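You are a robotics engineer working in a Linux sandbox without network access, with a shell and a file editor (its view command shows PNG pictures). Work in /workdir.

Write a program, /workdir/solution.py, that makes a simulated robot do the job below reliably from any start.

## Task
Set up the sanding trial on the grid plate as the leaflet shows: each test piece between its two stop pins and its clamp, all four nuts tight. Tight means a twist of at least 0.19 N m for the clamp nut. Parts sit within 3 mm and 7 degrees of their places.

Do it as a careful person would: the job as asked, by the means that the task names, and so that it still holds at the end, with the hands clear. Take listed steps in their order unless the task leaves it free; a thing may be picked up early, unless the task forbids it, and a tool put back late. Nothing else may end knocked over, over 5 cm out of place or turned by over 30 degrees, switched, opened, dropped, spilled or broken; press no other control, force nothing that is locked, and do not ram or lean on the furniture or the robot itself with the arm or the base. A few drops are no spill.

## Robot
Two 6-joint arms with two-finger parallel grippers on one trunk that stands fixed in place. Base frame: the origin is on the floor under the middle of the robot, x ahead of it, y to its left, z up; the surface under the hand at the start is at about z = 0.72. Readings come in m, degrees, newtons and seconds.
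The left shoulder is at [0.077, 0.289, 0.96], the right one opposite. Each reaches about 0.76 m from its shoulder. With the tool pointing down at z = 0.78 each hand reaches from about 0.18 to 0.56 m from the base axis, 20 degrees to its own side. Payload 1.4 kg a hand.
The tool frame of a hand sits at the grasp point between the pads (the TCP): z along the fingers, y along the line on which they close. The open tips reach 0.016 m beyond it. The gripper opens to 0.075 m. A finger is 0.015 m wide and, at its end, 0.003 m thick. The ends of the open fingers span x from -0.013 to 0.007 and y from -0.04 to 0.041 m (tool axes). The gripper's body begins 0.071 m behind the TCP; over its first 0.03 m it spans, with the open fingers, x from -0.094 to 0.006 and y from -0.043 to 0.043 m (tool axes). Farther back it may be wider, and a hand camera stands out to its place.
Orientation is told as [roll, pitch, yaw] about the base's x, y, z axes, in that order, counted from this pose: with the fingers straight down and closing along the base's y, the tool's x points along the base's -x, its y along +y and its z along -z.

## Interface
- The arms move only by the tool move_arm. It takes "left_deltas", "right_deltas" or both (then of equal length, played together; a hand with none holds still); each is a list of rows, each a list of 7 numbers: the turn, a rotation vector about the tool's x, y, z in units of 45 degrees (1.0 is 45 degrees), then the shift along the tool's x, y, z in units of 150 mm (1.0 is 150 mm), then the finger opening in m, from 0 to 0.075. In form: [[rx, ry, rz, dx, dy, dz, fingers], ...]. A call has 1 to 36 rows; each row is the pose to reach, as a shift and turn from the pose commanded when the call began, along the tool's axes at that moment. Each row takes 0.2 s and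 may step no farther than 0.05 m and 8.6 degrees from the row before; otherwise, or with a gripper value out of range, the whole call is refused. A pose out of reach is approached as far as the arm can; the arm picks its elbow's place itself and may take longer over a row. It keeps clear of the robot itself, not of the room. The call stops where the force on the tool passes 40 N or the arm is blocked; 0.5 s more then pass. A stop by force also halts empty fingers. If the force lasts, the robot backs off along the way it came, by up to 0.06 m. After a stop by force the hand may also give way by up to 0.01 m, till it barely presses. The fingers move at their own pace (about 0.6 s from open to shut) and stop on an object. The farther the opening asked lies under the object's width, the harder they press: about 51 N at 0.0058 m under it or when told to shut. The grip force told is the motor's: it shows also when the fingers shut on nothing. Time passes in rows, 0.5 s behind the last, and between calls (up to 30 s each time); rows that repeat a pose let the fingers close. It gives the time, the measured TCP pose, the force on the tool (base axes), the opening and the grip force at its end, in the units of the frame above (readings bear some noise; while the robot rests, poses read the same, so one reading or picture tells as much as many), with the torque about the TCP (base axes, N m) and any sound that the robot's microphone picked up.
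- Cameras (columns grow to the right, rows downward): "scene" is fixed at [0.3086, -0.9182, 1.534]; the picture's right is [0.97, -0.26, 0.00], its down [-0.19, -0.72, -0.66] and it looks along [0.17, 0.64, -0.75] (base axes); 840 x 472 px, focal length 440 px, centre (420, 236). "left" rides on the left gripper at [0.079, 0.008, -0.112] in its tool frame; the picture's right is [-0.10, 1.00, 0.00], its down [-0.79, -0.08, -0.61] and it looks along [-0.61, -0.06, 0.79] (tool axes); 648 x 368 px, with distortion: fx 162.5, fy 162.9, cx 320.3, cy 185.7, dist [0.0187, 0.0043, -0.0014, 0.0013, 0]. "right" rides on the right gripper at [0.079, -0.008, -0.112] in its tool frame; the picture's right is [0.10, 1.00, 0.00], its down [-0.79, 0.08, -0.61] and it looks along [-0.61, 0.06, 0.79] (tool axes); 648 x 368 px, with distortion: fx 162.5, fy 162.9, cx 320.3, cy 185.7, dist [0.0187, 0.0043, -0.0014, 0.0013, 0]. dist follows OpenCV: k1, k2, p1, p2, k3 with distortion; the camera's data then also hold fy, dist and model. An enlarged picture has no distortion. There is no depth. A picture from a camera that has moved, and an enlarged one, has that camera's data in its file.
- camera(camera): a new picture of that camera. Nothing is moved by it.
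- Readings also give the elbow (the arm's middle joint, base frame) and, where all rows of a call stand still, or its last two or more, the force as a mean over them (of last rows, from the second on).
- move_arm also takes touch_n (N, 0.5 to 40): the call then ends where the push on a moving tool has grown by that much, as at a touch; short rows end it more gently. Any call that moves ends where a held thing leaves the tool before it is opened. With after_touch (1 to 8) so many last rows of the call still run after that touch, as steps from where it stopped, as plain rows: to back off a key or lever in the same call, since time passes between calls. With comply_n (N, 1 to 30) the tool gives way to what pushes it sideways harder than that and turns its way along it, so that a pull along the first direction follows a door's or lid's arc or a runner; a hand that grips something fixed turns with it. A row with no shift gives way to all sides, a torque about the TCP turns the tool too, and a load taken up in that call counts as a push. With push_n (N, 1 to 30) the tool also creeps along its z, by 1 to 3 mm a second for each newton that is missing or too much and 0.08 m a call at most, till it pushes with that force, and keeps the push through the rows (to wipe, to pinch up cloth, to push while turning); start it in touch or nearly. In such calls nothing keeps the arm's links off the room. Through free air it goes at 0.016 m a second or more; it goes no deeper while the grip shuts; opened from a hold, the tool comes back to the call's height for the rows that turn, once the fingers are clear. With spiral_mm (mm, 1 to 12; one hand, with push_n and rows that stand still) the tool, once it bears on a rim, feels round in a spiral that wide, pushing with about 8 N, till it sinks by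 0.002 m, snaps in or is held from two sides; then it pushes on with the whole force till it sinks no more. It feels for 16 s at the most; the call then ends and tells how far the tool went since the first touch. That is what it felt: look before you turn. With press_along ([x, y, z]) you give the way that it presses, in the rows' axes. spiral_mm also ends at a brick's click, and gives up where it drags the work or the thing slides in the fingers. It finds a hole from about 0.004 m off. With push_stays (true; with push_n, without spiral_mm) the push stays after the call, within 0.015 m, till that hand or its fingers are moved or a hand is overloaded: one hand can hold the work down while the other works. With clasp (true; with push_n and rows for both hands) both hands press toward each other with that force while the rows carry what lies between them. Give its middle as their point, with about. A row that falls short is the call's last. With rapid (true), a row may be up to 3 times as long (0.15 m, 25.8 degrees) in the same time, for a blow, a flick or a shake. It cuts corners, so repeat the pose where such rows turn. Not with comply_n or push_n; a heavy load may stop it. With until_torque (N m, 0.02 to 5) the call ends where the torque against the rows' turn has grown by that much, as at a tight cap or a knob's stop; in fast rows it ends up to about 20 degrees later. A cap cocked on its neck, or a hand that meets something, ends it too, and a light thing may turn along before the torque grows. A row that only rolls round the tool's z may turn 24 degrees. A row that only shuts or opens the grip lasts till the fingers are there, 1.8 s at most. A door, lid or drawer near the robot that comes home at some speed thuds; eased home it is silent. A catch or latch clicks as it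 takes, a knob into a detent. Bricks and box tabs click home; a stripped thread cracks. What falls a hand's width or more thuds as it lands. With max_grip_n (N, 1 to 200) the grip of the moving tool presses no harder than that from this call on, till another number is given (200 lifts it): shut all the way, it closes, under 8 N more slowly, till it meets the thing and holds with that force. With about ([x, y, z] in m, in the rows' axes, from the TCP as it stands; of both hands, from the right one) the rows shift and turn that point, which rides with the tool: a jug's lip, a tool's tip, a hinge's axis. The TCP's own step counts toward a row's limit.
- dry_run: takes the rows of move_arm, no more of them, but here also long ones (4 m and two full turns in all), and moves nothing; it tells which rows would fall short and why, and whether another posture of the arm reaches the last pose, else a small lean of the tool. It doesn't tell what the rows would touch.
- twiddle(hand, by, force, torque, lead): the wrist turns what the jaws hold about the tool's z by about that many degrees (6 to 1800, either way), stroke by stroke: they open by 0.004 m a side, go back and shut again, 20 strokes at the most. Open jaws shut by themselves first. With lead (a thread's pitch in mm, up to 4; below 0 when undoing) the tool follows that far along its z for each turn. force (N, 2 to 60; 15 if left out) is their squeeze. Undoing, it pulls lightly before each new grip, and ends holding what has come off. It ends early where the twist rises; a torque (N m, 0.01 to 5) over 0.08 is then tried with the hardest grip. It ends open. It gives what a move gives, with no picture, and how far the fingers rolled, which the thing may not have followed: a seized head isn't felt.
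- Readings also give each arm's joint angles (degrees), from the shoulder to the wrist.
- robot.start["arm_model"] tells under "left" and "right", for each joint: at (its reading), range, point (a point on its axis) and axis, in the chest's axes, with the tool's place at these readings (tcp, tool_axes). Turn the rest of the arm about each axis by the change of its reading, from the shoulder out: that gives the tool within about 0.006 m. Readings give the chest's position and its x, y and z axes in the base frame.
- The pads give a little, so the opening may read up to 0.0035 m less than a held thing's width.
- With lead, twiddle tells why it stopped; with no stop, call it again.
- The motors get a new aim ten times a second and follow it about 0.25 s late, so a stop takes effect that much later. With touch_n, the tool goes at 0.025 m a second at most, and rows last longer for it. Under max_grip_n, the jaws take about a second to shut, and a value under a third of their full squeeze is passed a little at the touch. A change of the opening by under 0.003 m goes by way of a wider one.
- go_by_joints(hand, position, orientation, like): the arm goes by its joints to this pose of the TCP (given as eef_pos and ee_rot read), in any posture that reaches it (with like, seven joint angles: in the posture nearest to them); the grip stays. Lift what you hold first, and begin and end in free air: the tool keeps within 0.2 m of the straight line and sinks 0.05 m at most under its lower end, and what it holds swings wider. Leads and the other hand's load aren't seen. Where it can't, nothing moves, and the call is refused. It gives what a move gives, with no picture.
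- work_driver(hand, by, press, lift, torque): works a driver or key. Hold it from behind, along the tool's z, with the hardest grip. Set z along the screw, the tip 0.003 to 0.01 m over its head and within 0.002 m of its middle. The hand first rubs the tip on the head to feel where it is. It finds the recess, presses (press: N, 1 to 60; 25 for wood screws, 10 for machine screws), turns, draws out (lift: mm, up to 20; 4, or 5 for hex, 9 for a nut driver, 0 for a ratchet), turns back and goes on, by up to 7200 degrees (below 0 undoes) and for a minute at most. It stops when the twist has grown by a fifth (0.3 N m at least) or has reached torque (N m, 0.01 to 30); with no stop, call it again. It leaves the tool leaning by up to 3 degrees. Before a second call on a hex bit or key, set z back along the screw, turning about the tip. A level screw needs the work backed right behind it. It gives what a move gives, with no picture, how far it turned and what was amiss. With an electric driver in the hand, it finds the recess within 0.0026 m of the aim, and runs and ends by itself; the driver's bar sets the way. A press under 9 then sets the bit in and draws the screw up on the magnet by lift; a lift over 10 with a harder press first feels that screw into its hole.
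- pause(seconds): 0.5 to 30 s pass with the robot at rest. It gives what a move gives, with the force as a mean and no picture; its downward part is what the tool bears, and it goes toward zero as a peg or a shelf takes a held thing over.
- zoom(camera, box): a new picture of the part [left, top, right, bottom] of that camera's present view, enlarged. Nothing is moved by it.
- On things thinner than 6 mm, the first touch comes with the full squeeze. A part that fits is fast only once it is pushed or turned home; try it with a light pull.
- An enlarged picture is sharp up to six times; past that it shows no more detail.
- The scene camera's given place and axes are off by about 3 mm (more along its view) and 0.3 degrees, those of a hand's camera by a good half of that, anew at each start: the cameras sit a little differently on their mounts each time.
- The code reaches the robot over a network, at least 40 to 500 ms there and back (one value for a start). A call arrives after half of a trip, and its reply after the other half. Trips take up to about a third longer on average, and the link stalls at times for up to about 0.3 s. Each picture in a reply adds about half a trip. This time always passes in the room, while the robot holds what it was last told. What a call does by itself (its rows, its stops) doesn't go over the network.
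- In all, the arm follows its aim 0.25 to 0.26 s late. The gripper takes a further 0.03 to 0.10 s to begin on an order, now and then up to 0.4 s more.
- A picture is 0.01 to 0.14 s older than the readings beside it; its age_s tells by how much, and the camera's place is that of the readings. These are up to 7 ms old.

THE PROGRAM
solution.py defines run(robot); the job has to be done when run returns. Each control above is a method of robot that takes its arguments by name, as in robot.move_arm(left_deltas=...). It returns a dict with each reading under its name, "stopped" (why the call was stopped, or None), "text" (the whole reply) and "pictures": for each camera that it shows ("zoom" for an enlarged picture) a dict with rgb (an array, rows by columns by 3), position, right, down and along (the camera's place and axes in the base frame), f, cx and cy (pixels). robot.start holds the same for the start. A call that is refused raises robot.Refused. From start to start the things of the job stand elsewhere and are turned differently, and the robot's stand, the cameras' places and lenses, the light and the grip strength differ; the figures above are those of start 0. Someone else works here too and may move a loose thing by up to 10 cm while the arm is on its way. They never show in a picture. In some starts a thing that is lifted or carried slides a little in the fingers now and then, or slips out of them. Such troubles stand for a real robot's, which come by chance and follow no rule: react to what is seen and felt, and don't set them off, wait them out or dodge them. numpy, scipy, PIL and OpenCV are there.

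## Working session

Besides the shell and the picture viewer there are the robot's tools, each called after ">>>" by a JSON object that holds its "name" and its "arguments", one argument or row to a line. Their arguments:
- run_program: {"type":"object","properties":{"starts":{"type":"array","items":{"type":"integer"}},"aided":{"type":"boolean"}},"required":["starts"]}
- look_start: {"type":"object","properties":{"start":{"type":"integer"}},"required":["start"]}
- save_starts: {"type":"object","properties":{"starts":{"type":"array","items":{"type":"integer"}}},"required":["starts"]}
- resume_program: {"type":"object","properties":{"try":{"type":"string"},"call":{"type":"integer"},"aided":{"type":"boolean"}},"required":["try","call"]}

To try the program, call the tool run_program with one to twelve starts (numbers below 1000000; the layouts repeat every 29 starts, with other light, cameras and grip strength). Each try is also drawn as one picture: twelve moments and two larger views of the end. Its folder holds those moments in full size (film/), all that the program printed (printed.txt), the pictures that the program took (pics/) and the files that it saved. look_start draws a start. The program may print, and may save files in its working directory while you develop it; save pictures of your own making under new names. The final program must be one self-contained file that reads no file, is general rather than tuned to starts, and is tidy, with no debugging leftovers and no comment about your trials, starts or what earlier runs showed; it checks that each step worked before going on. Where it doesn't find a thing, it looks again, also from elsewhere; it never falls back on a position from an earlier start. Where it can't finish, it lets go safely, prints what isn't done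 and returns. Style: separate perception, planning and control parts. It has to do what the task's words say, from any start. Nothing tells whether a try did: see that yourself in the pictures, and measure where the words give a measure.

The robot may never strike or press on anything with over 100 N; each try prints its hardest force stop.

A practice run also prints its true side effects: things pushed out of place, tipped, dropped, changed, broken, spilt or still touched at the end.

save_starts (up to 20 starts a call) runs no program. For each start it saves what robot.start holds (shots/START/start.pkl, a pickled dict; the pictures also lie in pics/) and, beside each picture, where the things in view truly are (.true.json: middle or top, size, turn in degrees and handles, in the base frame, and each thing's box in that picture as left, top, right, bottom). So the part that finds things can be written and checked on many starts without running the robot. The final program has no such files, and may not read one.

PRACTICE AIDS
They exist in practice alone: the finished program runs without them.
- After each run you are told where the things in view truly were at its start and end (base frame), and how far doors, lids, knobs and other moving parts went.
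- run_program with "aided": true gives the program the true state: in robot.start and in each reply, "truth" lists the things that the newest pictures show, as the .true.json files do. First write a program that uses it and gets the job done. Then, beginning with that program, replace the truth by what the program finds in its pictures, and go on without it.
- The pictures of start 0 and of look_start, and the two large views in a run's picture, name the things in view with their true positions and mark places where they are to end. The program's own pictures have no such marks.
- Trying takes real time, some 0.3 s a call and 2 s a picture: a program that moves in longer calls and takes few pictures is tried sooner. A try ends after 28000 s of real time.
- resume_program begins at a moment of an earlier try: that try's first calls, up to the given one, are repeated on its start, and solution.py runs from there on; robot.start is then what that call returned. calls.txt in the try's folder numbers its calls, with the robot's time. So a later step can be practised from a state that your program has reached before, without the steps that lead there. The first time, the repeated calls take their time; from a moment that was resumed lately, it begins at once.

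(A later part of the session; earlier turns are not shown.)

```bash
cd /workdir && grep -v 'move miss' runs/036_start9/dbg.txt | sed -n '/^#695 /,/^#720 .*STEP/p;/^#784 /,/^#811 /p;/^#860 /,/^#877 /p' | sed 's/  */ /g' | cut -c1-170 | grep -v 'knows\| plate ' ; echo; grep -v 'move miss' runs/036_start4/dbg.txt | sed -n '/^#921 /,/^#973 /p;/^#1059 /,/^#1080 /p' | sed 's/  */ /g' | cut -c1-170 | grep -v 'knows\| plate '; cat dev/pics.py
```

```text
#695 851s search clamp [-79. 30. 5.] 0 0.7 [-78. 28. 12.] 39 0.91
#695 851s leg right [-155.76 47.81 -7.52 22.8 -37.5 -91.4 ] cost 23.5 tilts [-10, -10] yaws 118 -2 width 48 62
#700 864s spot [-0.83 0.44 -1.28 0.01 1.65 -0.29] 0.84 z 6.5
#702 865s spot [ 0.01 0.22 0.21 0.3 -0.38 -0.21] 0.79 z 6.7
#703 867s settle [-0.15 -0.4 -0.78 -0.04 -0.17 -0.04] [0.5 0.2 0.3]
#704 867s spot [ -0.03 0.85 -1.28 -10.98 -2.46 0.54] 0.56 z 5.1
#705 868s closed 0.049 [-1.3 -1.4 2.6]
#706 868s hold [ 0.14 0.65 0.23 -0.5 1.17 -0.6 ] 0.6
#706 868s hold2 [ 0.03 0.61 0.39 -0.52 1.32 -0.47] 0.7
#707 871s lifted 0.049 [-0.7 -1.1 -2.1]
#708 874s >> move_arm ['stopped in row 14 (right hand): the held thing left the tool; the commanded pose is now the measured one']
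#709 876s !! the clamp slipped out of the fingers
#709 876s STEP clamp B
#715 885s search clamp [-180. 51. -11.] 0 0.41 [-183. 42. 1.] 90 0.86
#715 885s leg right [-150.93 58.44 -5.92 1. -58. -158.6 ] cost 23.2 tilts [-30, 20] yaws 67 97 width 50 64
#720 896s spot [ 0.23 0.25 3.13 1.92 -0.23 0.67] 0.45 z 2.9
#720 896s !! the clamp is not where it was seen
#720 896s STEP clamp B
#784 985s search clamp [-182. 53. -11.] 0 0.42 [-183. 42. -1.] 90 0.87
#784 985s leg right [-165.48 -104.18 -8.79 -8.5 -21.6 25. ] cost 21.0 tilts [-10, -10] yaws -2 28 width 37 51
#789 992s spot [-0.97 -0.6 6.37 6.86 1.08 1.39] 0.67 z 28.2
#791 993s spot [-0.15 0.33 1.12 9.95 -0.25 2.63] 0.6 z 29.4
#792 995s settle [ 0.47 0.27 0.46 -0.04 -0.05 0.14] [-1.3 0.5 0.9]
#793 995s spot [ 0.84 0.34 -7.23 -1.11 6.75 0.66] 0.88 z 23.0
#794 996s closed 0.0 [-0.9 0.9 0.5]
#795 998s !! the clamp was missed by the fingers
#795 998s STEP clamp C
#802 1009s search clamp [ -73. -120. 5.] 0 0.89 [ -73. -120. 6.] 4 0.9
#802 1009s leg right [-151.52 63.66 -5.69 -5.5 60.7 -167.3 ] cost 27.0 tilts [10, -40] yaws 66 96 width 49 63
#803 1009s >> dry_run ["right hand would fall short: row 23 (row 23: the arm would meet the robot's body; short by 0.023 m and 0.0 degrees; no clear posture reaches the l
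#804 1018s leg left [-151.52 43.66 -5.69 -5.5 60.7 -167.3 ] cost 29.3 tilts [0, 50] yaws -114 -84 width 49 63
#805 1018s >> dry_run ["left hand would fall short: row 29 (row 29: the arm would meet the robot's body; short by 0.032 m and 0.0 degrees; no clear posture reaches the la
#805 1018s leg right [-161.07 -49.18 -5.69 -34.3 -24.2 59.4 ] cost 29.5 tilts [-10, -10] yaws -24 -114 width 10 24
#810 1022s spot [-1.98 0.16 3.09 2.63 4.82 1.8 ] 0.53 z 0.6
#810 1022s !! the clamp is not where it was seen
#810 1022s STEP clamp C
#810 1022s leg right [ -87.66 -235.57 -16. 0. 0. -30. ] cost 6.9 tilts [20, 20] yaws -11 -30 width 36 50
#815 1025s spot [-0.03 0.31 -1.22 0.08 0.31 0.06] 0.72 z -1.1
#817 1027s spot [-0.45 0.06 0.56 0.05 0.29 0.06] 0.76 z -0.5
#818 1028s settle [-0.22 -1.06 0.26 0.11 0.02 0.09] [ 0.3 -0.6 1.5]
#819 1028s spot [-0.08 -0.18 0.43 0.02 0.16 -0.09] 0.73 z -0.1
#820 1030s closed 0.0347 [-0.5 -0.8 1.4]
#821 1030s hold [ 0.49 -0.44 -0.45 -0.35 0.05 -0.87] 0.71
#822 1033s lifted 0.0347 [ 0.2 -0.4 -1.5]
#825 1034s hold [-0.28 0.43 0.66 -1.67 -0.32 -0.59] 0.75
#827 1039s sink -4 [ 0.58 -0.13 -0.43 0.23 -0.25 -0.02] [-1.1 1.2 5.6]
#830 1043s leg right final cost 1.5 tilts [0, 0] yaws -30 0 width 31 45
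#835 1045s spot [-0.31 -0.02 0.96 0.06 -0.28 -0.07] 0.88 z -15.1
#837 1046s spot [ 1.63 -0.88 -2.18 0.2 0.16 -0.04] 0.82 z -17.2
#838 1048s settle [-0.18 -0.03 -0.12 -0.07 -0.16 0.24] [-5.2 2.3 2.9]
#839 1048s spot [0.4 0.27 0.02 0.17 0.14 0.02] 0.82 z -17.2
#840 1049s closed 0.0313 [0.2 0. 0.1]
#841 1049s hold [ 1.16 0.39 -1. -1.46 1.03 -1.32] 0.8
#842 1053s lifted 0.0313 [ 0.7 0.4 -2.2]
#845 1055s hold [ 0.22 -0.01 -0.35 -0.13 0.08 0.03] 0.81
#847 1056s line up 7 [ 5.14 0.75 -6.27 0.33 -0.24 0.05] [ 0.7 -0.3 1.6]
#849 1058s line up 3 [ 5.89 0.97 -1.96 0.06 -0.53 0.22] [-1.2 0.2 0.6]
#851 1059s line up 0 [-0.31 0.22 -0.51 0. -0.05 -0.03] [-2.7 -0.6 0.6]
#852 1061s sink 12 [ 0.96 -0.27 13.08 0.01 -0.25 0.16] [ 0.1 -1.1 0.9]
#853 1064s sink -3 [ 1.16 -0.37 0.57 0.02 -0.45 0.29] [-1.7 -0.2 3.1]
#858 1068s measured clamp [ 0.85 -0.25 -1.06 0.09 -0.14 -0.87] 0.95
#858 1068s STEP clamp D
#862 1074s leg right [-164.42 12.34 -16. 0. 0. 60. ] cost 3.4 tilts [-10, -10] yaws 59 -30 width 49 63
#862 1074s leg right [-164.42 12.34 -16. 0. 0. 60. ] cost 3.4 tilts [-10, -10] yaws 59 -30 width 49 63
#867 1082s spot [ 1.51 -1.1 2.63 -0.01 -0. -1.26] 0.13 z -13.4
#867 1082s spot [ 1.51 -1.1 2.63 -0.01 -0. -1.26] 0.13 z -13.4
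#867 1082s !! the clamp is not where it was seen
#867 1082s !! the clamp is not where it was seen
#867 1082s STEP clamp D
#867 1082s STEP clamp D
#871 1088s leg right [-160. 11.15 -16. 0. 0. 90. ] cost 4.5 tilts [-20, -20] yaws 59 0 width 49 63
#871 1088s leg right [-160. 11.15 -16. 0. 0. 90. ] cost 4.5 tilts [-20, -20] yaws 59 0 width 49 63
#876 1095s spot [ 1.49 -0.13 0.9 0.12 -0.05 -1.71] 0.15 z -15.1
#876 1095s spot [ 1.49 -0.13 0.9 0.12 -0.05 -1.71] 0.15 z -15.1
#876 1095s !! the clamp is not where it was seen
#876 1095s !! the clamp is not where it was seen
#876 1095s STEP clamp D
#876 1095s STEP clamp D
#880 1102s leg right [ -95.57 -232.34 -16. -0. -0. -120. ] cost 5.2 tilts [-20, -20] yaws -31 60 width 31 45
#880 1102s leg right [ -95.57 -232.34 -16. -0. -0. -120. ] cost 5.2 tilts [-20, -20] yaws -31 60 width 31 45
#884 1109s !! the clamp is not where it was seen
#884 1109s !! the clamp is not where it was seen
#884 1109s STEP clamp D
#884 1109s STEP clamp D
#888 1114s leg right [-164.42 12.34 -16. 0. 0. 60. ] cost 5.4 tilts [-10, -10] yaws 60 -30 width 49 63
#888 1114s leg right [-164.42 12.34 -16. 0. 0. 60. ] cost 5.4 tilts [-10, -10] yaws 60 -30 width 49 63
#893 1122s spot [-0.38 -0.37 0.77 0.05 -0.02 -1.93] 0.15 z -15.2
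#893 1122s spot [-0.38 -0.37 0.77 0.05 -0.02 -1.93] 0.15 z -15.2
#893 1122s !! the clamp is not where it was seen
#893 1122s !! the clamp is not where it was seen
#893 1122s STEP clamp D
#893 1122s STEP clamp D
#897 1128s leg right [ -95.57 -232.34 -16. -0. -0. -120. ] cost 6.4 tilts [-20, -20] yaws -30 60 width 31 45
#897 1128s leg right [ -95.57 -232.34 -16. -0. -0. -120. ] cost 6.4 tilts [-20, -20] yaws -30 60 width 31 45
#901 1135s !! the clamp is not where it was seen
#901 1135s !! the clamp is not where it was seen
#901 1135s STEP clamp D
#901 1135s STEP clamp D
#905 1141s leg right [-160. 11.15 -16. 0. 0. 90. ] cost 6.5 tilts [-20, -20] yaws 60 0 width 49 63
#905 1141s leg right [-160. 11.15 -16. 0. 0. 90. ] cost 6.5 tilts [-20, -20] yaws 60 0 width 49 63
#910 1148s spot [ 1.26 0.69 1. 0.1 -0.04 -1.94] 0.14 z -15.0
#910 1148s spot [ 1.26 0.69 1. 0.1 -0.04 -1.94] 0.14 z -15.0
#910 1148s !! the clamp is not where it was seen
#910 1148s !! the clamp is not where it was seen
#910 1148s STEP clamp D
#910 1148s STEP clamp D
#914 1155s leg right final cost 6.8 tilts [0, 0] yaws 150 0 width 31 45
#914 1155s leg right final cost 6.8 tilts [0, 0] yaws 150 0 width 31 45
#915 1155s >> dry_run ["right hand would fall short: row 23, 24, 25, 26, 27, 28, 29 (row 23: the arm would meet the robot's body; short by 0.006 m and 2.0 degrees; no cle
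#915 1155s >> dry_run ["right hand would fall short: row 23, 24, 25, 26, 27, 28, 29 (row 23: the arm would meet the robot's body; short by 0.006 m and 2.0 degrees; no cle
#916 1160s leg left [-155.57 32.34 -16. 0. 0. 120. ] cost 6.8 tilts [30, 30] yaws -120 -150 width 49 63
#916 1160s leg left [-155.57 32.34 -16. 0. 0. 120. ] cost 6.8 tilts [30, 30] yaws -120 -150 width 49 63
#921 1167s spot [-1.18 -2.97 -2.09 0.01 0.12 -2.36] 0.18 z -18.1
#921 1167s spot [-1.18 -2.97 -2.09 0.01 0.12 -2.36] 0.18 z -18.1
#921 1167s !! the clamp is not where it was seen
#921 1167s !! the clamp is not where it was seen
#921 1167s STEP clamp D
#921 1167s STEP clamp D
#926 1180s leg right final cost 6.7 tilts [0, 0] yaws 149 0 width 31 45
#926 1180s leg right final cost 6.7 tilts [0, 0] yaws 149 0 width 31 45
#927 1180s >> dry_run ["right hand would fall short: row 24, 25, 26, 27, 28, 29 (row 24: the arm would meet the robot's body; short by 0.008 m and 3.0 degrees; no clear p
#927 1180s >> dry_run ["right hand would fall short: row 24, 25, 26, 27, 28, 29 (row 24: the arm would meet the robot's body; short by 0.008 m and 3.0 degrees; no clear p
#927 1180s leg right [ -95.57 -232.34 -16. -0. -0. -120. ] cost 7.4 tilts [-10, -10] yaws -31 60 width 27 41
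#927 1180s leg right [ -95.57 -232.34 -16. -0. -0. -120. ] cost 7.4 tilts [-10, -10] yaws -31 60 width 27 41
#931 1187s !! the clamp is not where it was seen
#931 1187s !! the clamp is not where it was seen
#931 1187s STEP clamp D
#931 1187s STEP clamp D
#935 1193s leg right final cost 6.7 tilts [0, 0] yaws 149 0 width 31 45
#935 1193s leg right final cost 6.7 tilts [0, 0] yaws 149 0 width 31 45
#936 1193s >> dry_run ["right hand would fall short: row 24, 25, 26, 27, 28, 29 (row 24: the arm would meet the robot's body; short by 0.006 m and 3.0 degrees; no clear p
#936 1193s >> dry_run ["right hand would fall short: row 24, 25, 26, 27, 28, 29 (row 24: the arm would meet the robot's body; short by 0.006 m and 3.0 degrees; no clear p
#936 1193s leg right [-164.42 12.34 -16. 0. 0. 60. ] cost 7.4 tilts [-10, -10] yaws 59 -30 width 49 63
#936 1193s leg right [-164.42 12.34 -16. 0. 0. 60. ] cost 7.4 tilts [-10, -10] yaws 59 -30 width 49 63
#941 1200s spot [-0.33 -0.36 -0.32 0.03 -0.01 -1.11] 0.15 z -16.3
#941 1200s spot [-0.33 -0.36 -0.32 0.03 -0.01 -1.11] 0.15 z -16.3
#941 1200s !! the clamp is not where it was seen
#941 1200s !! the clamp is not where it was seen
#941 1200s STEP clamp D
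#941 1200s STEP clamp D
#945 1207s leg right final cost 6.7 tilts [0, 0] yaws 149 0 width 31 45
#945 1207s leg right final cost 6.7 tilts [0, 0] yaws 149 0 width 31 45
#946 1207s >> dry_run ["right hand would fall short: row 24, 25, 26, 27, 28, 29 (row 24: the arm would meet the robot's body; short by 0.007 m and 3.0 degrees; no clear p
#946 1207s >> dry_run ["right hand would fall short: row 24, 25, 26, 27, 28, 29 (row 24: the arm would meet the robot's body; short by 0.007 m and 3.0 degrees; no clear p
#946 1207s leg right final cost 7.9 tilts [-10, -10] yaws 149 0 width 27 41
#946 1207s leg right final cost 7.9 tilts [-10, -10] yaws 149 0 width 27 41
#947 1207s >> dry_run ["right hand would fall short: row 23, 24, 25, 26, 27, 28, 29 (row 23: the arm would meet the robot's body; short by 0.013 m and 5.0 degrees; no cle
#947 1207s >> dry_run ["right hand would fall short: row 23, 24, 25, 26, 27, 28, 29 (row 23: the arm would meet the robot's body; short by 0.013 m and 5.0 degrees; no cle
#947 1207s leg right final cost 7.9 tilts [10, 10] yaws 149 0 width 31 45
#947 1207s leg right final cost 7.9 tilts [10, 10] yaws 149 0 width 31 45
#948 1207s >> dry_run ["right hand would fall short: row 27, 28, 29 (row 27: the arm would meet the robot's body; short by 0.004 m and 2.0 degrees; no clear posture reach
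#948 1207s >> dry_run ["right hand would fall short: row 27, 28, 29 (row 27: the arm would meet the robot's body; short by 0.004 m and 2.0 degrees; no clear posture reach
#949 1212s leg left [-155.57 32.34 -16. 0. 0. 120. ] cost 8.0 tilts [30, 30] yaws -121 -150 width 49 63
#949 1212s leg left [-155.57 32.34 -16. 0. 0. 120. ] cost 8.0 tilts [30, 30] yaws -121 -150 width 49 63
#950 1212s >> dry_run ["left hand would fall short: row 29 (row 29: the arm would meet the robot's body; short by 0.006 m and 0.0 degrees; no clear posture reaches the la
#950 1212s >> dry_run ["left hand would fall short: row 29 (row 29: the arm would meet the robot's body; short by 0.006 m and 0.0 degrees; no clear posture reaches the la
#950 1212s leg left [-155.57 32.34 -16. 0. 0. 120. ] cost 8.1 tilts [35, 35] yaws -121 -150 width 49 63
#950 1212s leg left [-155.57 32.34 -16. 0. 0. 120. ] cost 8.1 tilts [35, 35] yaws -121 -150 width 49 63
#955 1219s spot [-0.91 -1.42 -0.02 0.04 -0.02 3.07] 0.14 z -16.0
#955 1219s spot [-0.91 -1.42 -0.02 0.04 -0.02 3.07] 0.14 z -16.0
#955 1219s !! the clamp is not where it was seen
#955 1219s !! the clamp is not where it was seen
#955 1219s !! GAVE UP the clamp is not where it was seen
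#955 1219s !! GAVE UP the clamp is not where it was seen
#958 1223s measured beech test piece [-0.45 -0.64 0.28 0.02 -0.11 0.14] 0.83
#958 1223s measured beech test piece [-0.45 -0.64 0.28 0.02 -0.11 0.14] 0.83
#960 1223s measured clamp [-0.18 -1.41 -1.5 -0.22 0.02 0.53] 0.75
#960 1223s measured clamp [-0.18 -1.41 -1.5 -0.22 0.02 0.53] 0.75
#964 1233s measured primed test piece [ 0.68 -0.24 0.07 0. 0.05 0.27] 0.8
#964 1233s measured primed test piece [ 0.68 -0.24 0.07 0. 0.05 0.27] 0.8
#966 1233s measured clamp [-0.05 -0.22 -2.28 0.02 0.01 -0.6 ] 0.75
#966 1233s measured clamp [-0.05 -0.22 -2.28 0.02 0.01 -0.6 ] 0.75
#969 1235s measured brass test piece [ 0.16 0.49 -0.62 -0.1 0.16 -0.1 ] 0.74
#969 1235s measured brass test piece [ 0.16 0.49 -0.62 -0.1 0.16 -0.1 ] 0.74
#971 1235s measured clamp [ 0.64 0.07 -2.02 0.15 -0.02 -0.89] 0.88
#971 1235s measured clamp [ 0.64 0.07 -2.02 0.15 -0.02 -0.89] 0.88
#974 1237s measured lacquered test piece [ 0.54 0.56 -0.27 -0. -0. -0.8 ] 0.96
#974 1237s measured lacquered test piece [ 0.54 0.56 -0.27 -0. -0. -0.8 ] 0.96
#976 1237s measured clamp [ 0.25 0.12 2.53 0. -0. -0.82] 0.2
#976 1237s measured clamp [ 0.25 0.12 2.53 0. -0. -0.82] 0.2
#979 1240s measured clamp [-0.11 0.13 -2.54 0. 0. -0.84] 0.22
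#979 1240s measured clamp [-0.11 0.13 -2.54 0. 0. -0.84] 0.22
#985 1250s search clamp [-188. 54. -11.] 0 0.57 [-182. 37. 4.] 89 0.73
#985 1250s search clamp [-188. 54. -11.] 0 0.57 [-182. 37. 4.] 89 0.73
#991 1266s search clamp [-180. 51. -11.] 0 0.39 [-183. 43. -1.] 89 0.84
#991 1266s search clamp [-180. 51. -11.] 0 0.39 [-183. 43. -1.] 89 0.84
#991 1266s !! inspection clamp D
#991 1266s !! inspection clamp D
#991 1266s STEP clamp D
#991 1266s STEP clamp D
#991 1266s leg right [-151.2 59.56 -7.15 -1.9 -55.6 -150.3 ] cost 23.7 tilts [-30, 19] yaws 69 99 width 53 67
#991 1266s leg right [-151.2 59.56 -7.15 -1.9 -55.6 -150.3 ] cost 23.7 tilts [-30, 19] yaws 69 99 width 53 67
#996 1276s spot [-0.52 -0.3 1.59 1.34 2.12 -1.06] 0.53 z -1.9
#996 1276s spot [-0.52 -0.3 1.59 1.34 2.12 -1.06] 0.53 z -1.9
#996 1276s !! the clamp is not where it was seen
#996 1276s !! the clamp is not where it was seen
#996 1276s STEP clamp D
#996 1276s STEP clamp D
#1000 1283s leg right [-164.42 12.34 -16. 0. 0. 60. ] cost 3.4 tilts [-10, -10] yaws 60 -30 width 49 63
#1000 1283s leg right [-164.42 12.34 -16. 0. 0. 60. ] cost 3.4 tilts [-10, -10] yaws 60 -30 width 49 63
#1005 1291s spot [ 0.41 -0.08 0.41 0.04 -0.01 -1.8 ] 0.15 z -15.6
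#1005 1291s spot [ 0.41 -0.08 0.41 0.04 -0.01 -1.8 ] 0.15 z -15.6
#1005 1291s !! the clamp is not where it was seen
#1005 1291s !! the clamp is not where it was seen
#1005 1291s STEP clamp D
#1005 1291s STEP clamp D
#1009 1297s leg right [-160. 31.15 -16. 0. 0. 90. ] cost 4.5 tilts [-20, -20] yaws 59 0 width 49 63
#1009 1297s leg right [-160. 31.15 -16. 0. 0. 90. ] cost 4.5 tilts [-20, -20] yaws 59 0 width 49 63
#1014 1305s spot [ 0.38 1.01 -0.78 0.02 -0.01 -2.31] 0.14 z -16.8
< truncated lines 210-725 >
...4 0.18 -0.09 0.1 ] [ 0.5 -0.6 1. ]
#1505 2029s line up 3 [-0.43 0.63 -3.44 0.18 -0.09 0.1 ] [ 0.5 -0.6 1. ]
#1506 2032s sink 2 [ 0.08 -0.13 5.78 -0.01 0.18 -0.04] [-3. 2. 7.7]
#1506 2032s sink 2 [ 0.08 -0.13 5.78 -0.01 0.18 -0.04] [-3. 2. 7.7]
#1507 2033s twist 107 [0.09 0.32 0.03] [-0.5 -0.7 3.6]
#1507 2033s twist 107 [0.09 0.32 0.03] [-0.5 -0.7 3.6]
#1508 2041s twist -133 [-0.18 0.23 0.06] [ 3.4 -2.8 -0.6]
#1508 2041s twist -133 [-0.18 0.23 0.06] [ 3.4 -2.8 -0.6]
#1514 2051s measured beech test piece [-1.86 -0.59 -0.02 -0.01 0.04 -0.19] 0.74
#1514 2051s measured beech test piece [-1.86 -0.59 -0.02 -0.01 0.04 -0.19] 0.74
#1517 2053s measured primed test piece [ 0.73 -0.2 0.05 -0.01 0.03 0.31] 0.79
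#1517 2053s measured primed test piece [ 0.73 -0.2 0.05 -0.01 0.03 0.31] 0.79
#1520 2055s measured brass test piece [ 0.16 0.41 -0.57 -0.07 0.14 -0.09] 0.71
#1520 2055s measured brass test piece [ 0.16 0.41 -0.57 -0.07 0.14 -0.09] 0.71
#1523 2057s measured lacquered test piece [ 0.65 0.59 -0.26 -0. 0. -0.77] 0.97
#1523 2057s measured lacquered test piece [ 0.65 0.59 -0.26 -0. 0. -0.77] 0.97

#921 1146s search clamp [-67. -89. 5.] 0 0.21 [-67. -80. 14.] 83 0.62
#921 1146s leg right final cost 1.5 tilts [10, 10] yaws 14 0 width 31 45
#926 1154s spot [ 1.82 0.62 -2.08 0.05 0.22 -0.28] 0.7 z -18.1
#928 1156s spot [ 0.66 0.14 0.22 -0.08 0.32 0.05] 0.78 z -17.8
#929 1158s settle [-0.98 -0.89 -0.5 -0.04 0.02 -0.06] [-6.4 6.1 2.3]
#930 1158s spot [-0.44 -0.23 -0.04 -0.09 0.19 -0.03] 0.77 z -17.8
#931 1160s closed 0.0312 [ 1.8 -2.6 0.1]
#932 1160s hold [ 0.96 0.6 -0.4 -3.1 -0.04 -1.5 ] 0.78
#933 1163s lifted 0.0312 [ 0.9 -2.1 -1.3]
#936 1166s hold [ 0.59 -0.19 -2.14 -0.29 -1.49 0.37] 0.66
#938 1168s line up 7 [ 3.85 -1.28 -5.94 -0.1 -0.06 -0.12] [-1.3 -0.7 0.1]
#940 1170s line up 3 [ 1.8 -0.25 -3.79 0.09 0.24 -0.05] [0. 0.5 1. ]
#942 1171s line up 0 [ 0.76 -0.18 0.1 0.08 -0.18 0.01] [-0.7 0.6 0.9]
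#943 1173s sink 12 [ 0.31 0.63 13.18 -0.01 0.18 -0.38] [-1.3 -0.9 0.8]
#944 1176s sink -3 [ 0.42 0.74 1.5 -0.13 0.47 -0.49] [-2.5 -0.2 6.2]
#949 1180s measured clamp [ 0.7 0.05 -1.16 0.12 -0.22 -2.02] 0.94
#949 1180s STEP clamp D
#961 1199s search clamp [-59. -85. 5.] 0 0.39 [-64. -90. 17.] 73 0.77
#967 1211s search clamp [-63. -74. 5.] 0 0.31 [-67. -79. 16.] 66 0.68
#967 1211s leg right [-165.33 -127.25 -7.14 -36.8 -16.8 29.5 ] cost 23.2 tilts [10, -16] yaws -110 -50 width 51 65
#972 1219s spot [ -2.76 -6.27 -2.83 -21.55 8.32 -6.35] 0.41 z 11.3
#972 1219s !! the clamp is not where it was seen
#972 1219s STEP clamp D
#984 1239s search clamp [-52. -90. 5.] 0 0.4 [-71. -82. 29.] 79 0.76
#990 1251s search clamp [-61. -76. 5.] 0 0.35 [-67. -79. 16.] 64 0.69
#990 1251s leg right [-160.83 -128.97 -7.03 -32.2 -26.8 59.3 ] cost 24.0 tilts [0, -24] yaws -109 -19 width 51 65
#995 1259s spot [-2.02 -1.86 -2.55 0.97 1.61 -2.01] 0.24 z 10.3
#995 1259s !! the clamp is not where it was seen
#995 1259s STEP clamp D
#1007 1280s search clamp [-52. -90. 5.] 0 0.46 [-70. -83. 27.] 80 0.76
#1013 1292s search clamp [-63. -83. 5.] 0 0.29 [-67. -79. 16.] 67 0.69
#1013 1292s leg right [ -74.7 -232.74 -7.15 -22.3 48.5 -141.2 ] cost 24.1 tilts [10, 37] yaws 70 -50 width 51 65
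#1018 1302s spot [-1.08 -1.56 0.14 -1.3 7.12 6.71] 0.39 z 14.1
#1018 1302s !! the clamp is not where it was seen
#1018 1302s STEP clamp D
#1030 1322s search clamp [-61. -84. 5.] 0 0.4 [-72. -83. 26.] 74 0.77
#1036 1334s search clamp [-63. -63. 5.] 0 0.31 [-67. -79. 16.] 64 0.7
#1036 1334s leg right [-168.08 -183.63 -7.25 -39.1 -8.3 0.5 ] cost 24.9 tilts [-10, -34] yaws -108 -78 width 52 66
#1041 1342s spot [-0.49 -0.25 1.74 -1.48 3.41 -1.44] 0.22 z 14.6
#1041 1342s !! the clamp is not where it was seen
#1041 1342s STEP clamp D
#1053 1363s search clamp [-62. -84. 5.] 0 0.41 [-75. -79. 32.] 74 0.77
#1059 1375s search clamp [-62. -75. 5.] 0 0.35 [-68. -79. 16.] 67 0.7
#1059 1375s search clamp [-62. -75. 5.] 0 0.35 [-68. -79. 16.] 67 0.7
#1059 1375s leg right [-152.66 -145.2 -7.15 -16.5 -45.4 115.9 ] cost 25.2 tilts [20, -7] yaws -109 41 width 51 65
#1059 1375s leg right [-152.66 -145.2 -7.15 -16.5 -45.4 115.9 ] cost 25.2 tilts [20, -7] yaws -109 41 width 51 65
#1064 1382s spot [ -2.55 -6.63 -2.87 -20.97 7.98 -7.73] 0.61 z 11.6
#1064 1382s spot [ -2.55 -6.63 -2.87 -20.97 7.98 -7.73] 0.61 z 11.6
#1066 1385s spot [-0.23 -0.12 0.8 -0.76 0.25 -0.5 ] 0.74 z 12.5
#1066 1385s spot [-0.23 -0.12 0.8 -0.76 0.25 -0.5 ] 0.74 z 12.5
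#1067 1387s settle [ 2.43 -1.19 0.5 -1.46 -1.78 -2.78] [ 0.8 -1.8 -1.7]
#1067 1387s settle [ 2.43 -1.19 0.5 -1.46 -1.78 -2.78] [ 0.8 -1.8 -1.7]
#1068 1388s settle [ 3.9 -0.77 1.4 -1.31 -2.42 -2.66] [-1. -0.6 0. ]
#1068 1388s settle [ 3.9 -0.77 1.4 -1.31 -2.42 -2.66] [-1. -0.6 0. ]
#1069 1389s settle [ 4.32 -0.27 0.88 -1.15 -2.56 -2.73] [ 0.5 0.4 -1.8]
#1069 1389s settle [ 4.32 -0.27 0.88 -1.15 -2.56 -2.73] [ 0.5 0.4 -1.8]
#1070 1390s settle [ 3.13 -0.26 -0.41 -1.15 -2.56 -2.77] [-0.8 0. -1.4]
#1070 1390s settle [ 3.13 -0.26 -0.41 -1.15 -2.56 -2.77] [-0.8 0. -1.4]
#1071 1390s spot [ -2.72 -18.45 -2.31 6.11 -4. 16.04] 0.61 z 9.3
#1071 1390s spot [ -2.72 -18.45 -2.31 6.11 -4. 16.04] 0.61 z 9.3
#1072 1392s closed 0.0498 [-2.3 -0.2 0.2]
#1072 1392s closed 0.0498 [-2.3 -0.2 0.2]
#1073 1392s hold [ 3.85 0.36 -0.93 -5.52 -0.82 -3.68] 0.38
#1073 1392s hold [ 3.85 0.36 -0.93 -5.52 -0.82 -3.68] 0.38
#1073 1392s hold2 [2.96 0.46 1.98 5.93 1.79 0.14] 0.55
#1073 1392s hold2 [2.96 0.46 1.98 5.93 1.79 0.14] 0.55
#1074 1394s >> move_arm ['right hand out of reach, approached as far as the arm can: row 2 (row 2: joint 6 at its end (1 is at the shoulder); short by 0.005 m and 1.0 deg
#1074 1394s >> move_arm ['right hand out of reach, approached as far as the arm can: row 2 (row 2: joint 6 at its end (1 is at the shoulder); short by 0.005 m and 1.0 deg
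#1074 1394s !! the right arm fell short
#1074 1394s !! the right arm fell short
#1074 1394s STEP clamp D
#1074 1394s STEP clamp D
#1080 1402s !! DROP clamp 0.89 [-151.94 -124.7 49.4 -43.9 -6.9 2.9 ]
#1080 1402s !! DROP clamp 0.89 [-151.94 -124.7 49.4 -43.9 -6.9 2.9 ]
#1080 1402s truth [-53.63 146.11 9.9 ] {'size': [0.036, 0.049, 0.01], 'yaw': 88.0, 'tilt': 180}
#1080 1402s truth [-166.72 -154.86 -8.45] {'size': [0.036, 0.049, 0.01], 'yaw': -119.0, 'tilt': 0}
#1080 1402s truth [-52.83 50.12 10. ] {'size': [0.036, 0.049, 0.01], 'yaw': -91.0, 'tilt': 0}
#1080 1402s truth [-52.02 -45.88 10.1 ] {'size': [0.036, 0.049, 0.01], 'yaw': -92.0, 'tilt': 0}
#1080 1402s !! the clamp was dropped
#1080 1402s STEP clamp D
#1086 1414s search clamp [-185. -155. -11.] 0 0.9 [-185. -155. -10.] 6 0.9
#1086 1414s leg right [-160. -151.15 -16. -0. -0. -90. ] cost 4.4 tilts [-30, -30] yaws -30 -90 width 31 45
#1091 1423s spot [-0.09 0.03 -2.29 0.03 0.01 0.19] 0.87 z -18.3
#1093 1425s spot [ 1.01 -0.69 0.88 0.06 0.02 0.13] 0.89 z -17.4
#1094 1427s settle [ 0.41 -0.53 -1.13 -0.12 0.09 0.15] [-1.1 1.5 1.4]
#1095 1427s spot [ 0.11 0.19 -0.36 0.08 -0.02 0.09] 0.9 z -17.7
#1096 1428s closed 0.0342 [-0.3 0. 2.4]
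#1097 1428s hold [ 1.02 0.09 -0.51 -0.64 1.83 0.16] 0.85
#1098 1432s lifted 0.0342 [ 0.1 0.3 -1. ]
#1101 1435s hold [ 0.09 -0.02 -0.1 0.29 0.33 -0.01] 0.93
#1103 1440s sink -4 [ 0.62 1.45 -0.43 0.44 0.06 -0.21] [-1.6 2.3 3.2]
#1106 1444s leg right final cost 0.2 tilts [0, 0] yaws -90 0 width 31 45
#1111 1446s spot [-0.37 -0.72 0.39 -0.17 -0.18 0.73] 0.79 z -15.6
#1113 1449s spot [ 0.32 -1.23 -1.4 0.01 -0.03 -0.06] 0.72 z -17.0
#1114 1450s settle [ 1.16 -0.3 0.64 -0.19 -0.4 -0.03] [0.1 1.1 1. ]
#1115 1450s spot [ 0.13 -0.53 -0.55 0.09 -0.02 -0.04] 0.71 z -17.5
#1116 1452s closed 0.0315 [-1.1 0.9 0.4]
#1117 1452s hold [ 1.13 0.37 -0.25 -1.26 0.13 -1.3 ] 0.76
#1118 1456s lifted 0.0315 [ 0.2 -0.1 -1.8]
#1121 1459s hold [ 0.22 0.18 -0.53 -0.31 1.24 -0.34] 0.75
#1123 1461s line up 7 [ 4.77 -0.63 -6.68 -0.01 -0.48 -0.49] [-3.6 0.9 1.4]
#1125 1462s line up 3 [ 3.26 0.91 -3.15 0.02 -0.16 0.18] [ 0.1 -0.1 0.5]
#1127 1464s line up 0 [ 1.27 0.46 0.16 -0.04 -0.01 0.26] [-1.1 0.6 0.6]
#1129 1465s line up -0.7 [ 0.18 -0.14 1.05 -0.25 0.06 -0.02] [-0.9 0.2 0.8]
#1130 1467s sink 12 [ 0.64 0.28 12.58 0.17 -0.52 0.01] [-0.4 -0.7 0.2]
#1131 1470s sink -3 [ 1.49 0.17 -0.31 -0.02 -1.11 0.08] [-1.4 0.6 2.3]
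#1136 1474s measured clamp [ 0.49 -0.26 -0.57 0.16 -0.19 -1.51] 0.93
#1139 1478s measured beech test piece [-1.39 -0.48 0.47 0.08 -0.15 -0.22] 0.7
#1141 1478s measured clamp [-0.06 0.14 -2.55 -0.01 0.02 -1.52] 0.82
#1144 1480s measured primed test piece [ 0.78 -0.42 -0.11 0.04 0.06 0.4 ] 0.66
#1146 1480s measured clamp [ 0.28 0.1 -1.75 0.04 0.01 -1.39] 0.8
#1149 1483s measured brass test piece [-0.67 -0.25 -0.51 0.01 0.01 -0.99] 0.81
#1151 1483s measured clamp [ 0.45 -0.02 -3.96 0. -0.12 -2. ] 0.9
#1154 1486s measured lacquered test piece [ 0.19 -1.05 -0.19 0. -0.01 0.12] 0.82
#1156 1486s measured clamp [ 0.34 -0.04 -1.9 -0.15 -0.07 -1.31] 0.67
#1156 1486s STEP nut A
#1156 1486s leg right final cost 0.0 tilts [0, 0] yaws -75 30 width 25 39
#1161 1490s spot [-0.07 -0.45 -1.13 -0. -0. 0. ] 0.89 z -17.2
#1163 1492s spot [ 0.28 -0.66 -0.23 0. -0.01 -0. ] 0.9 z -17.4
#1164 1494s settle [ 1.15 -0.68 1.96 -0.17 -0.16 0.04] [-0.9 1. 0.5]
#1165 1495s settle [-0.72 0.91 -0.43 0.15 0.14 0.09] [-1.9 2.1 -0.1]
#1166 1495s spot [-0.22 0.02 0.34 -0.01 0.02 0. ] 0.79 z -17.0
#1167 1496s closed 0.0234 [-3.1 2.4 -0.6]
#1168 1496s hold [ 0.5 -0.15 0.79 0.35 0.18 -0.41] 0.9
#1169 1500s lifted 0.0234 [ 0.7 -1.5 -1.4]
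#1170 1500s turns [143.5 -91.5]
#1173 1508s hold [-0.24 0.1 0.38 0.66 -0.28 -0.28] 0.84
#1175 1510s line up 7 [ 0.27 1.58 -6.74 0.23 -0.12 -0.1 ] [ 0.8 -0.9 -0.6]
#1177 1511s line up 3 [-0.05 0.9 -2.61 0.25 -0.07 -0.09] [-0.3 0.8 -0.1]
#1179 1512s line up 0 [ 1.06 1.8 0.89 0.04 0.2 -0. ] [ 0.7 -0.4 -0.3]
#1181 1514s line up -0.7 [-0.09 0.38 0.31 -0.01 0.24 -0.09] [-1.8 -3.8 0.4]
#1182 1516s sink 2 [ 0.26 0.58 5.58 0.37 -0.52 -0. ] [ 0.2 -0.3 5.2]
#1183 1517s twist 138 [ 0.07 -0.27 0.04] [-2.7 -1.6 -0.6]
#1184 1524s twist -92 [-0.07 0.1 0.03] [ 2.9 -0.7 1.2]
#1186 1527s STEP nut B
#1187 1528s leg right final cost 0.0 tilts [0, 0] yaws -90 15 width 25 39
#1192 1534s spot [-0.11 -0.55 -1.52 0. -0.01 0. ] 0.89 z -17.5
#1194 1536s spot [ 1.29 -1.12 -0.15 0.01 0. 0. ] 0.78 z -17.7
#1195 1538s settle [-0.49 -1.43 1.19 -0.53 -0.22 -0.17] [-0.1 0.1 0.7]
#1196 1539s settle [-0.75 1.3 -3.04 0.53 0.21 0.01] [-1.5 3. -0.1]
#1197 1540s settle [ 1.23 0.96 0.96 0.05 -0.11 0.21] [ 6.3 -13.2 -2.2]
#1198 1542s settle [-0.54 0.51 -2.94 0.15 -0. -0.02] [ 1. -2.6 -0.5]
#1199 1542s spot [-0.36 -0.25 0.42 0. 0.01 -0. ] 0.84 z -17.3
#1200 1543s closed 0.0231 [ 0.8 -1.5 0.2]
#1201 1543s hold [-0.76 -0.04 0.07 -0.12 0.14 -0.33] 0.8
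#1202 1547s lifted 0.0231 [-0.3 -0.8 -2.4]
#1203 1547s turns [ 125.3 -109.7]
#1206 1554s hold [-0.09 -0.01 0.08 -0.27 0.19 0.04] 0.76
#1208 1556s line up 7 [ 0.28 -0.39 -6.51 -0.07 0.04 -0.16] [-1.3 0.1 1.1]
#1210 1558s line up 3 [-0.22 0.01 -2.04 0.06 0.07 0.1 ] [ 0.8 0.3 -0.1]
#1211 1560s sink 2 [ 0.07 0.25 5.5 -0.01 0.12 -0.53] [-1.6 -0.6 5.7]
#1212 1561s twist 120 [ 0.22 -0.05 0.15] [-6.4 -2. 4.9]
#1213 1568s twist -110 [-0.01 0.04 0.08] [-0.5 -0.1 1.8]
#1215 1571s STEP nut C
#1216 1572s leg right final cost 0.3 tilts [0, 0] yaws 45 -15 width 25 39
#1221 1580s spot [ 0.1 0.17 -0.87 0. 0. 0. ] 0.88 z -16.9
#1223 1582s spot [ 0.43 0.55 -0.39 0. 0. 0. ] 0.87 z -17.3
#1224 1583s settle [-1.54 1.69 -0.71 0.26 0.24 0. ] [-2.9 2.1 1.2]
#1225 1584s settle [-1.37 1.18 -2.1 0.18 0.31 -0.15] [ 11.9 -10. -3.3]
#1226 1586s settle [-1.84 0.45 -1.32 -0.03 0.37 -0.17] [-3.6 2.3 0.2]
#1227 1587s settle [-0.69 0.05 1.08 -0.06 0.01 0.28] [-3.2 2. 0.4]
#1228 1587s spot [-0.53 -0.17 -0.17 0.01 0.01 0. ] 0.77 z -17.5
#1229 1588s closed 0.0231 [ 2.1 -1.9 -0.2]
#1230 1588s hold [-0.59 -0.1 -0.88 0.11 0.19 -0.19] 0.82
#1231 1592s lifted 0.0231 [11.7 -9. -1.1]
#1232 1592s turns [ 104.8 -130.2]
#1235 1595s hold [ 0.03 -0.01 -0.09 -0.15 0.3 0.32] 0.8
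#1237 1597s line up 7 [ 0.21 -0.45 -6.68 -0.01 -0.43 -0.38] [0. 0.5 0.2]
#1239 1598s line up 3 [-1.49 1.06 -4.77 -0.04 0.1 -0.08] [-0.2 0.7 1. ]
#1241 1600s line up 0 [-0.84 0.9 -2.04 0.01 0.11 0.13] [-0.3 -0.5 -0.1]
#1243 1601s line up -0.7 [-0.74 0.49 -0.51 -0.02 0.16 0.04] [ 0.6 -0.6 0. ]
#1244 1603s sink 2 [-0.17 0.5 5.79 0.07 0.23 -0.22] [-1.5 -0.9 4.2]
#1245 1604s twist 100 [0.07 0.1 0.03] [-2.6 -0.2 4. ]
#1246 1611s twist -129 [0. 0. 0.05] [ 0.3 -0.3 1.5]
#1248 1614s STEP nut D
#1249 1615s leg right final cost 0.4 tilts [0, 0] yaws 45 -30 width 25 39
#1254 1622s spot [ 0.24 0.2 -1.26 0.01 0. -0. ] 0.87 z -17.3
#1256 1624s spot [ 0.08 -0.14 -0.12 0.01 0.01 -0. ] 0.88 z -17.4
#1257 1626s settle [ 0.62 -1.05 0.47 -0.26 -0.11 -0.19] [-1.9 3. 0.8]
#1258 1626s spot [-0.25 0.23 -0. 0. 0. 0. ] 0.82 z -17.4
#1259 1628s closed 0.0237 [-4.2 5.2 0.4]
#1260 1628s hold [-0.96 -0.05 -1.39 0.12 -0.29 0.3 ] 0.65
#1261 1631s lifted 0.0237 [-0.2 0. -1.8]
#1262 1631s turns [ 86.56 -148.44]
#1266 1637s !! DROP nut 0.8 [ -72.32 -201.78 37.29 0.2 0.1 32.8 ]
#1266 1637s !! the nut was dropped
#1266 1637s STEP nut D
#1272 1651s search nut [ -72. -203. -8.] 0 0.91 [ -72. -203. -7.] 6 0.91
#1272 1651s leg right final cost 0.5 tilts [0, 0] yaws -84 -30 width 25 39
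#1277 1661s spot [-0.68 -0.9 -1.15 -0. 0. -0. ] 0.82 z -17.2
#1279 1663s spot [ 0.11 -0.5 -0.1 0. -0.01 -0. ] 0.77 z -17.3
#1280 1664s settle [ 0.59 0.12 0.33 0.2 -0.11 0.12] [ 0.5 -0.1 1.3]
#1281 1664s spot [ 0. -0.17 -0.03 -0. 0.01 0. ] 0.74 z -17.3
#1282 1666s closed 0.0234 [-1.6 1.9 1.1]
#1283 1666s hold [-0.49 -0.03 0.05 0.09 -0.18 -0.22] 0.71
#1284 1670s lifted 0.0234 [ 0.9 -1. -1.7]
#1285 1670s turns [ 86.56 -148.44]
#1288 1676s hold [-0.12 0.01 0.1 -0.79 0.55 -0.11] 0.64
#1290 1678s line up 7 [ 0.52 0.03 -7.76 -0.15 -0.05 0.17] [ 0.3 0.2 -0.1]
#1292 1680s line up 3 [ 1.32 -0.28 -2.7 -0.1 -0.18 -0.19] [-0.3 0.1 0.6]
#1294 1681s line up 0 [ 0.57 -0.53 0. -0.09 -0.08 -0.25] [ 0.2 -0.5 1.4]
#1295 1683s sink 2 [0.13 0.65 5.54 0.19 0.08 0.26] [ 0.1 -0.1 4.3]
#1296 1684s twist 82 [0.16 0.41 0.03] [-1. 0.3 2.8]
#1297 1694s twist -148 [-0.22 -0.17 0.01] [ 0.9 -1.1 3.9]
#1303 1704s measured beech test piece [ 1.21 -0.08 -0.12 -0.04 0.12 0.08] 0.74
#1306 1707s measured primed test piece [ 1.18 0.02 -0.26 0.02 0.07 0.21] 0.73
#1309 1709s measured brass test piece [-0.53 -0.19 -0.61 0.01 0.01 -0.96] 0.75
#1312 1711s measured lacquered test piece [-0.05 -0.97 -0.3 -0.01 -0. 0.11] 0.79
"""pics.py RUN:call ... : the raw pictures of recorded calls on one sheet."""
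import sys; sys.path.insert(0,'/workdir/dev')
from replay import *
ims = []
for a in sys.argv[1:]:
    run, calls = a.split(':'); calls = [int(c) for c in calls.split(',')]
    it = records(sorted(glob.glob(f'/workdir/runs/{run}*'))[0] + '/calls.pkl'); next(it)
    for n, (name, kw, r) in enumerate(it, 1):
        if n in calls:
            im = list(unpack(r)['pictures'].values())[0]['rgb'].copy()
            cv2.putText(im, f'{run[-7:]}:{n}', (5, 20), 0, 0.6, (255, 255, 0), 2); ims.append(im)
        if n >= max(calls): break
sheet(ims, 2, 'show')
```

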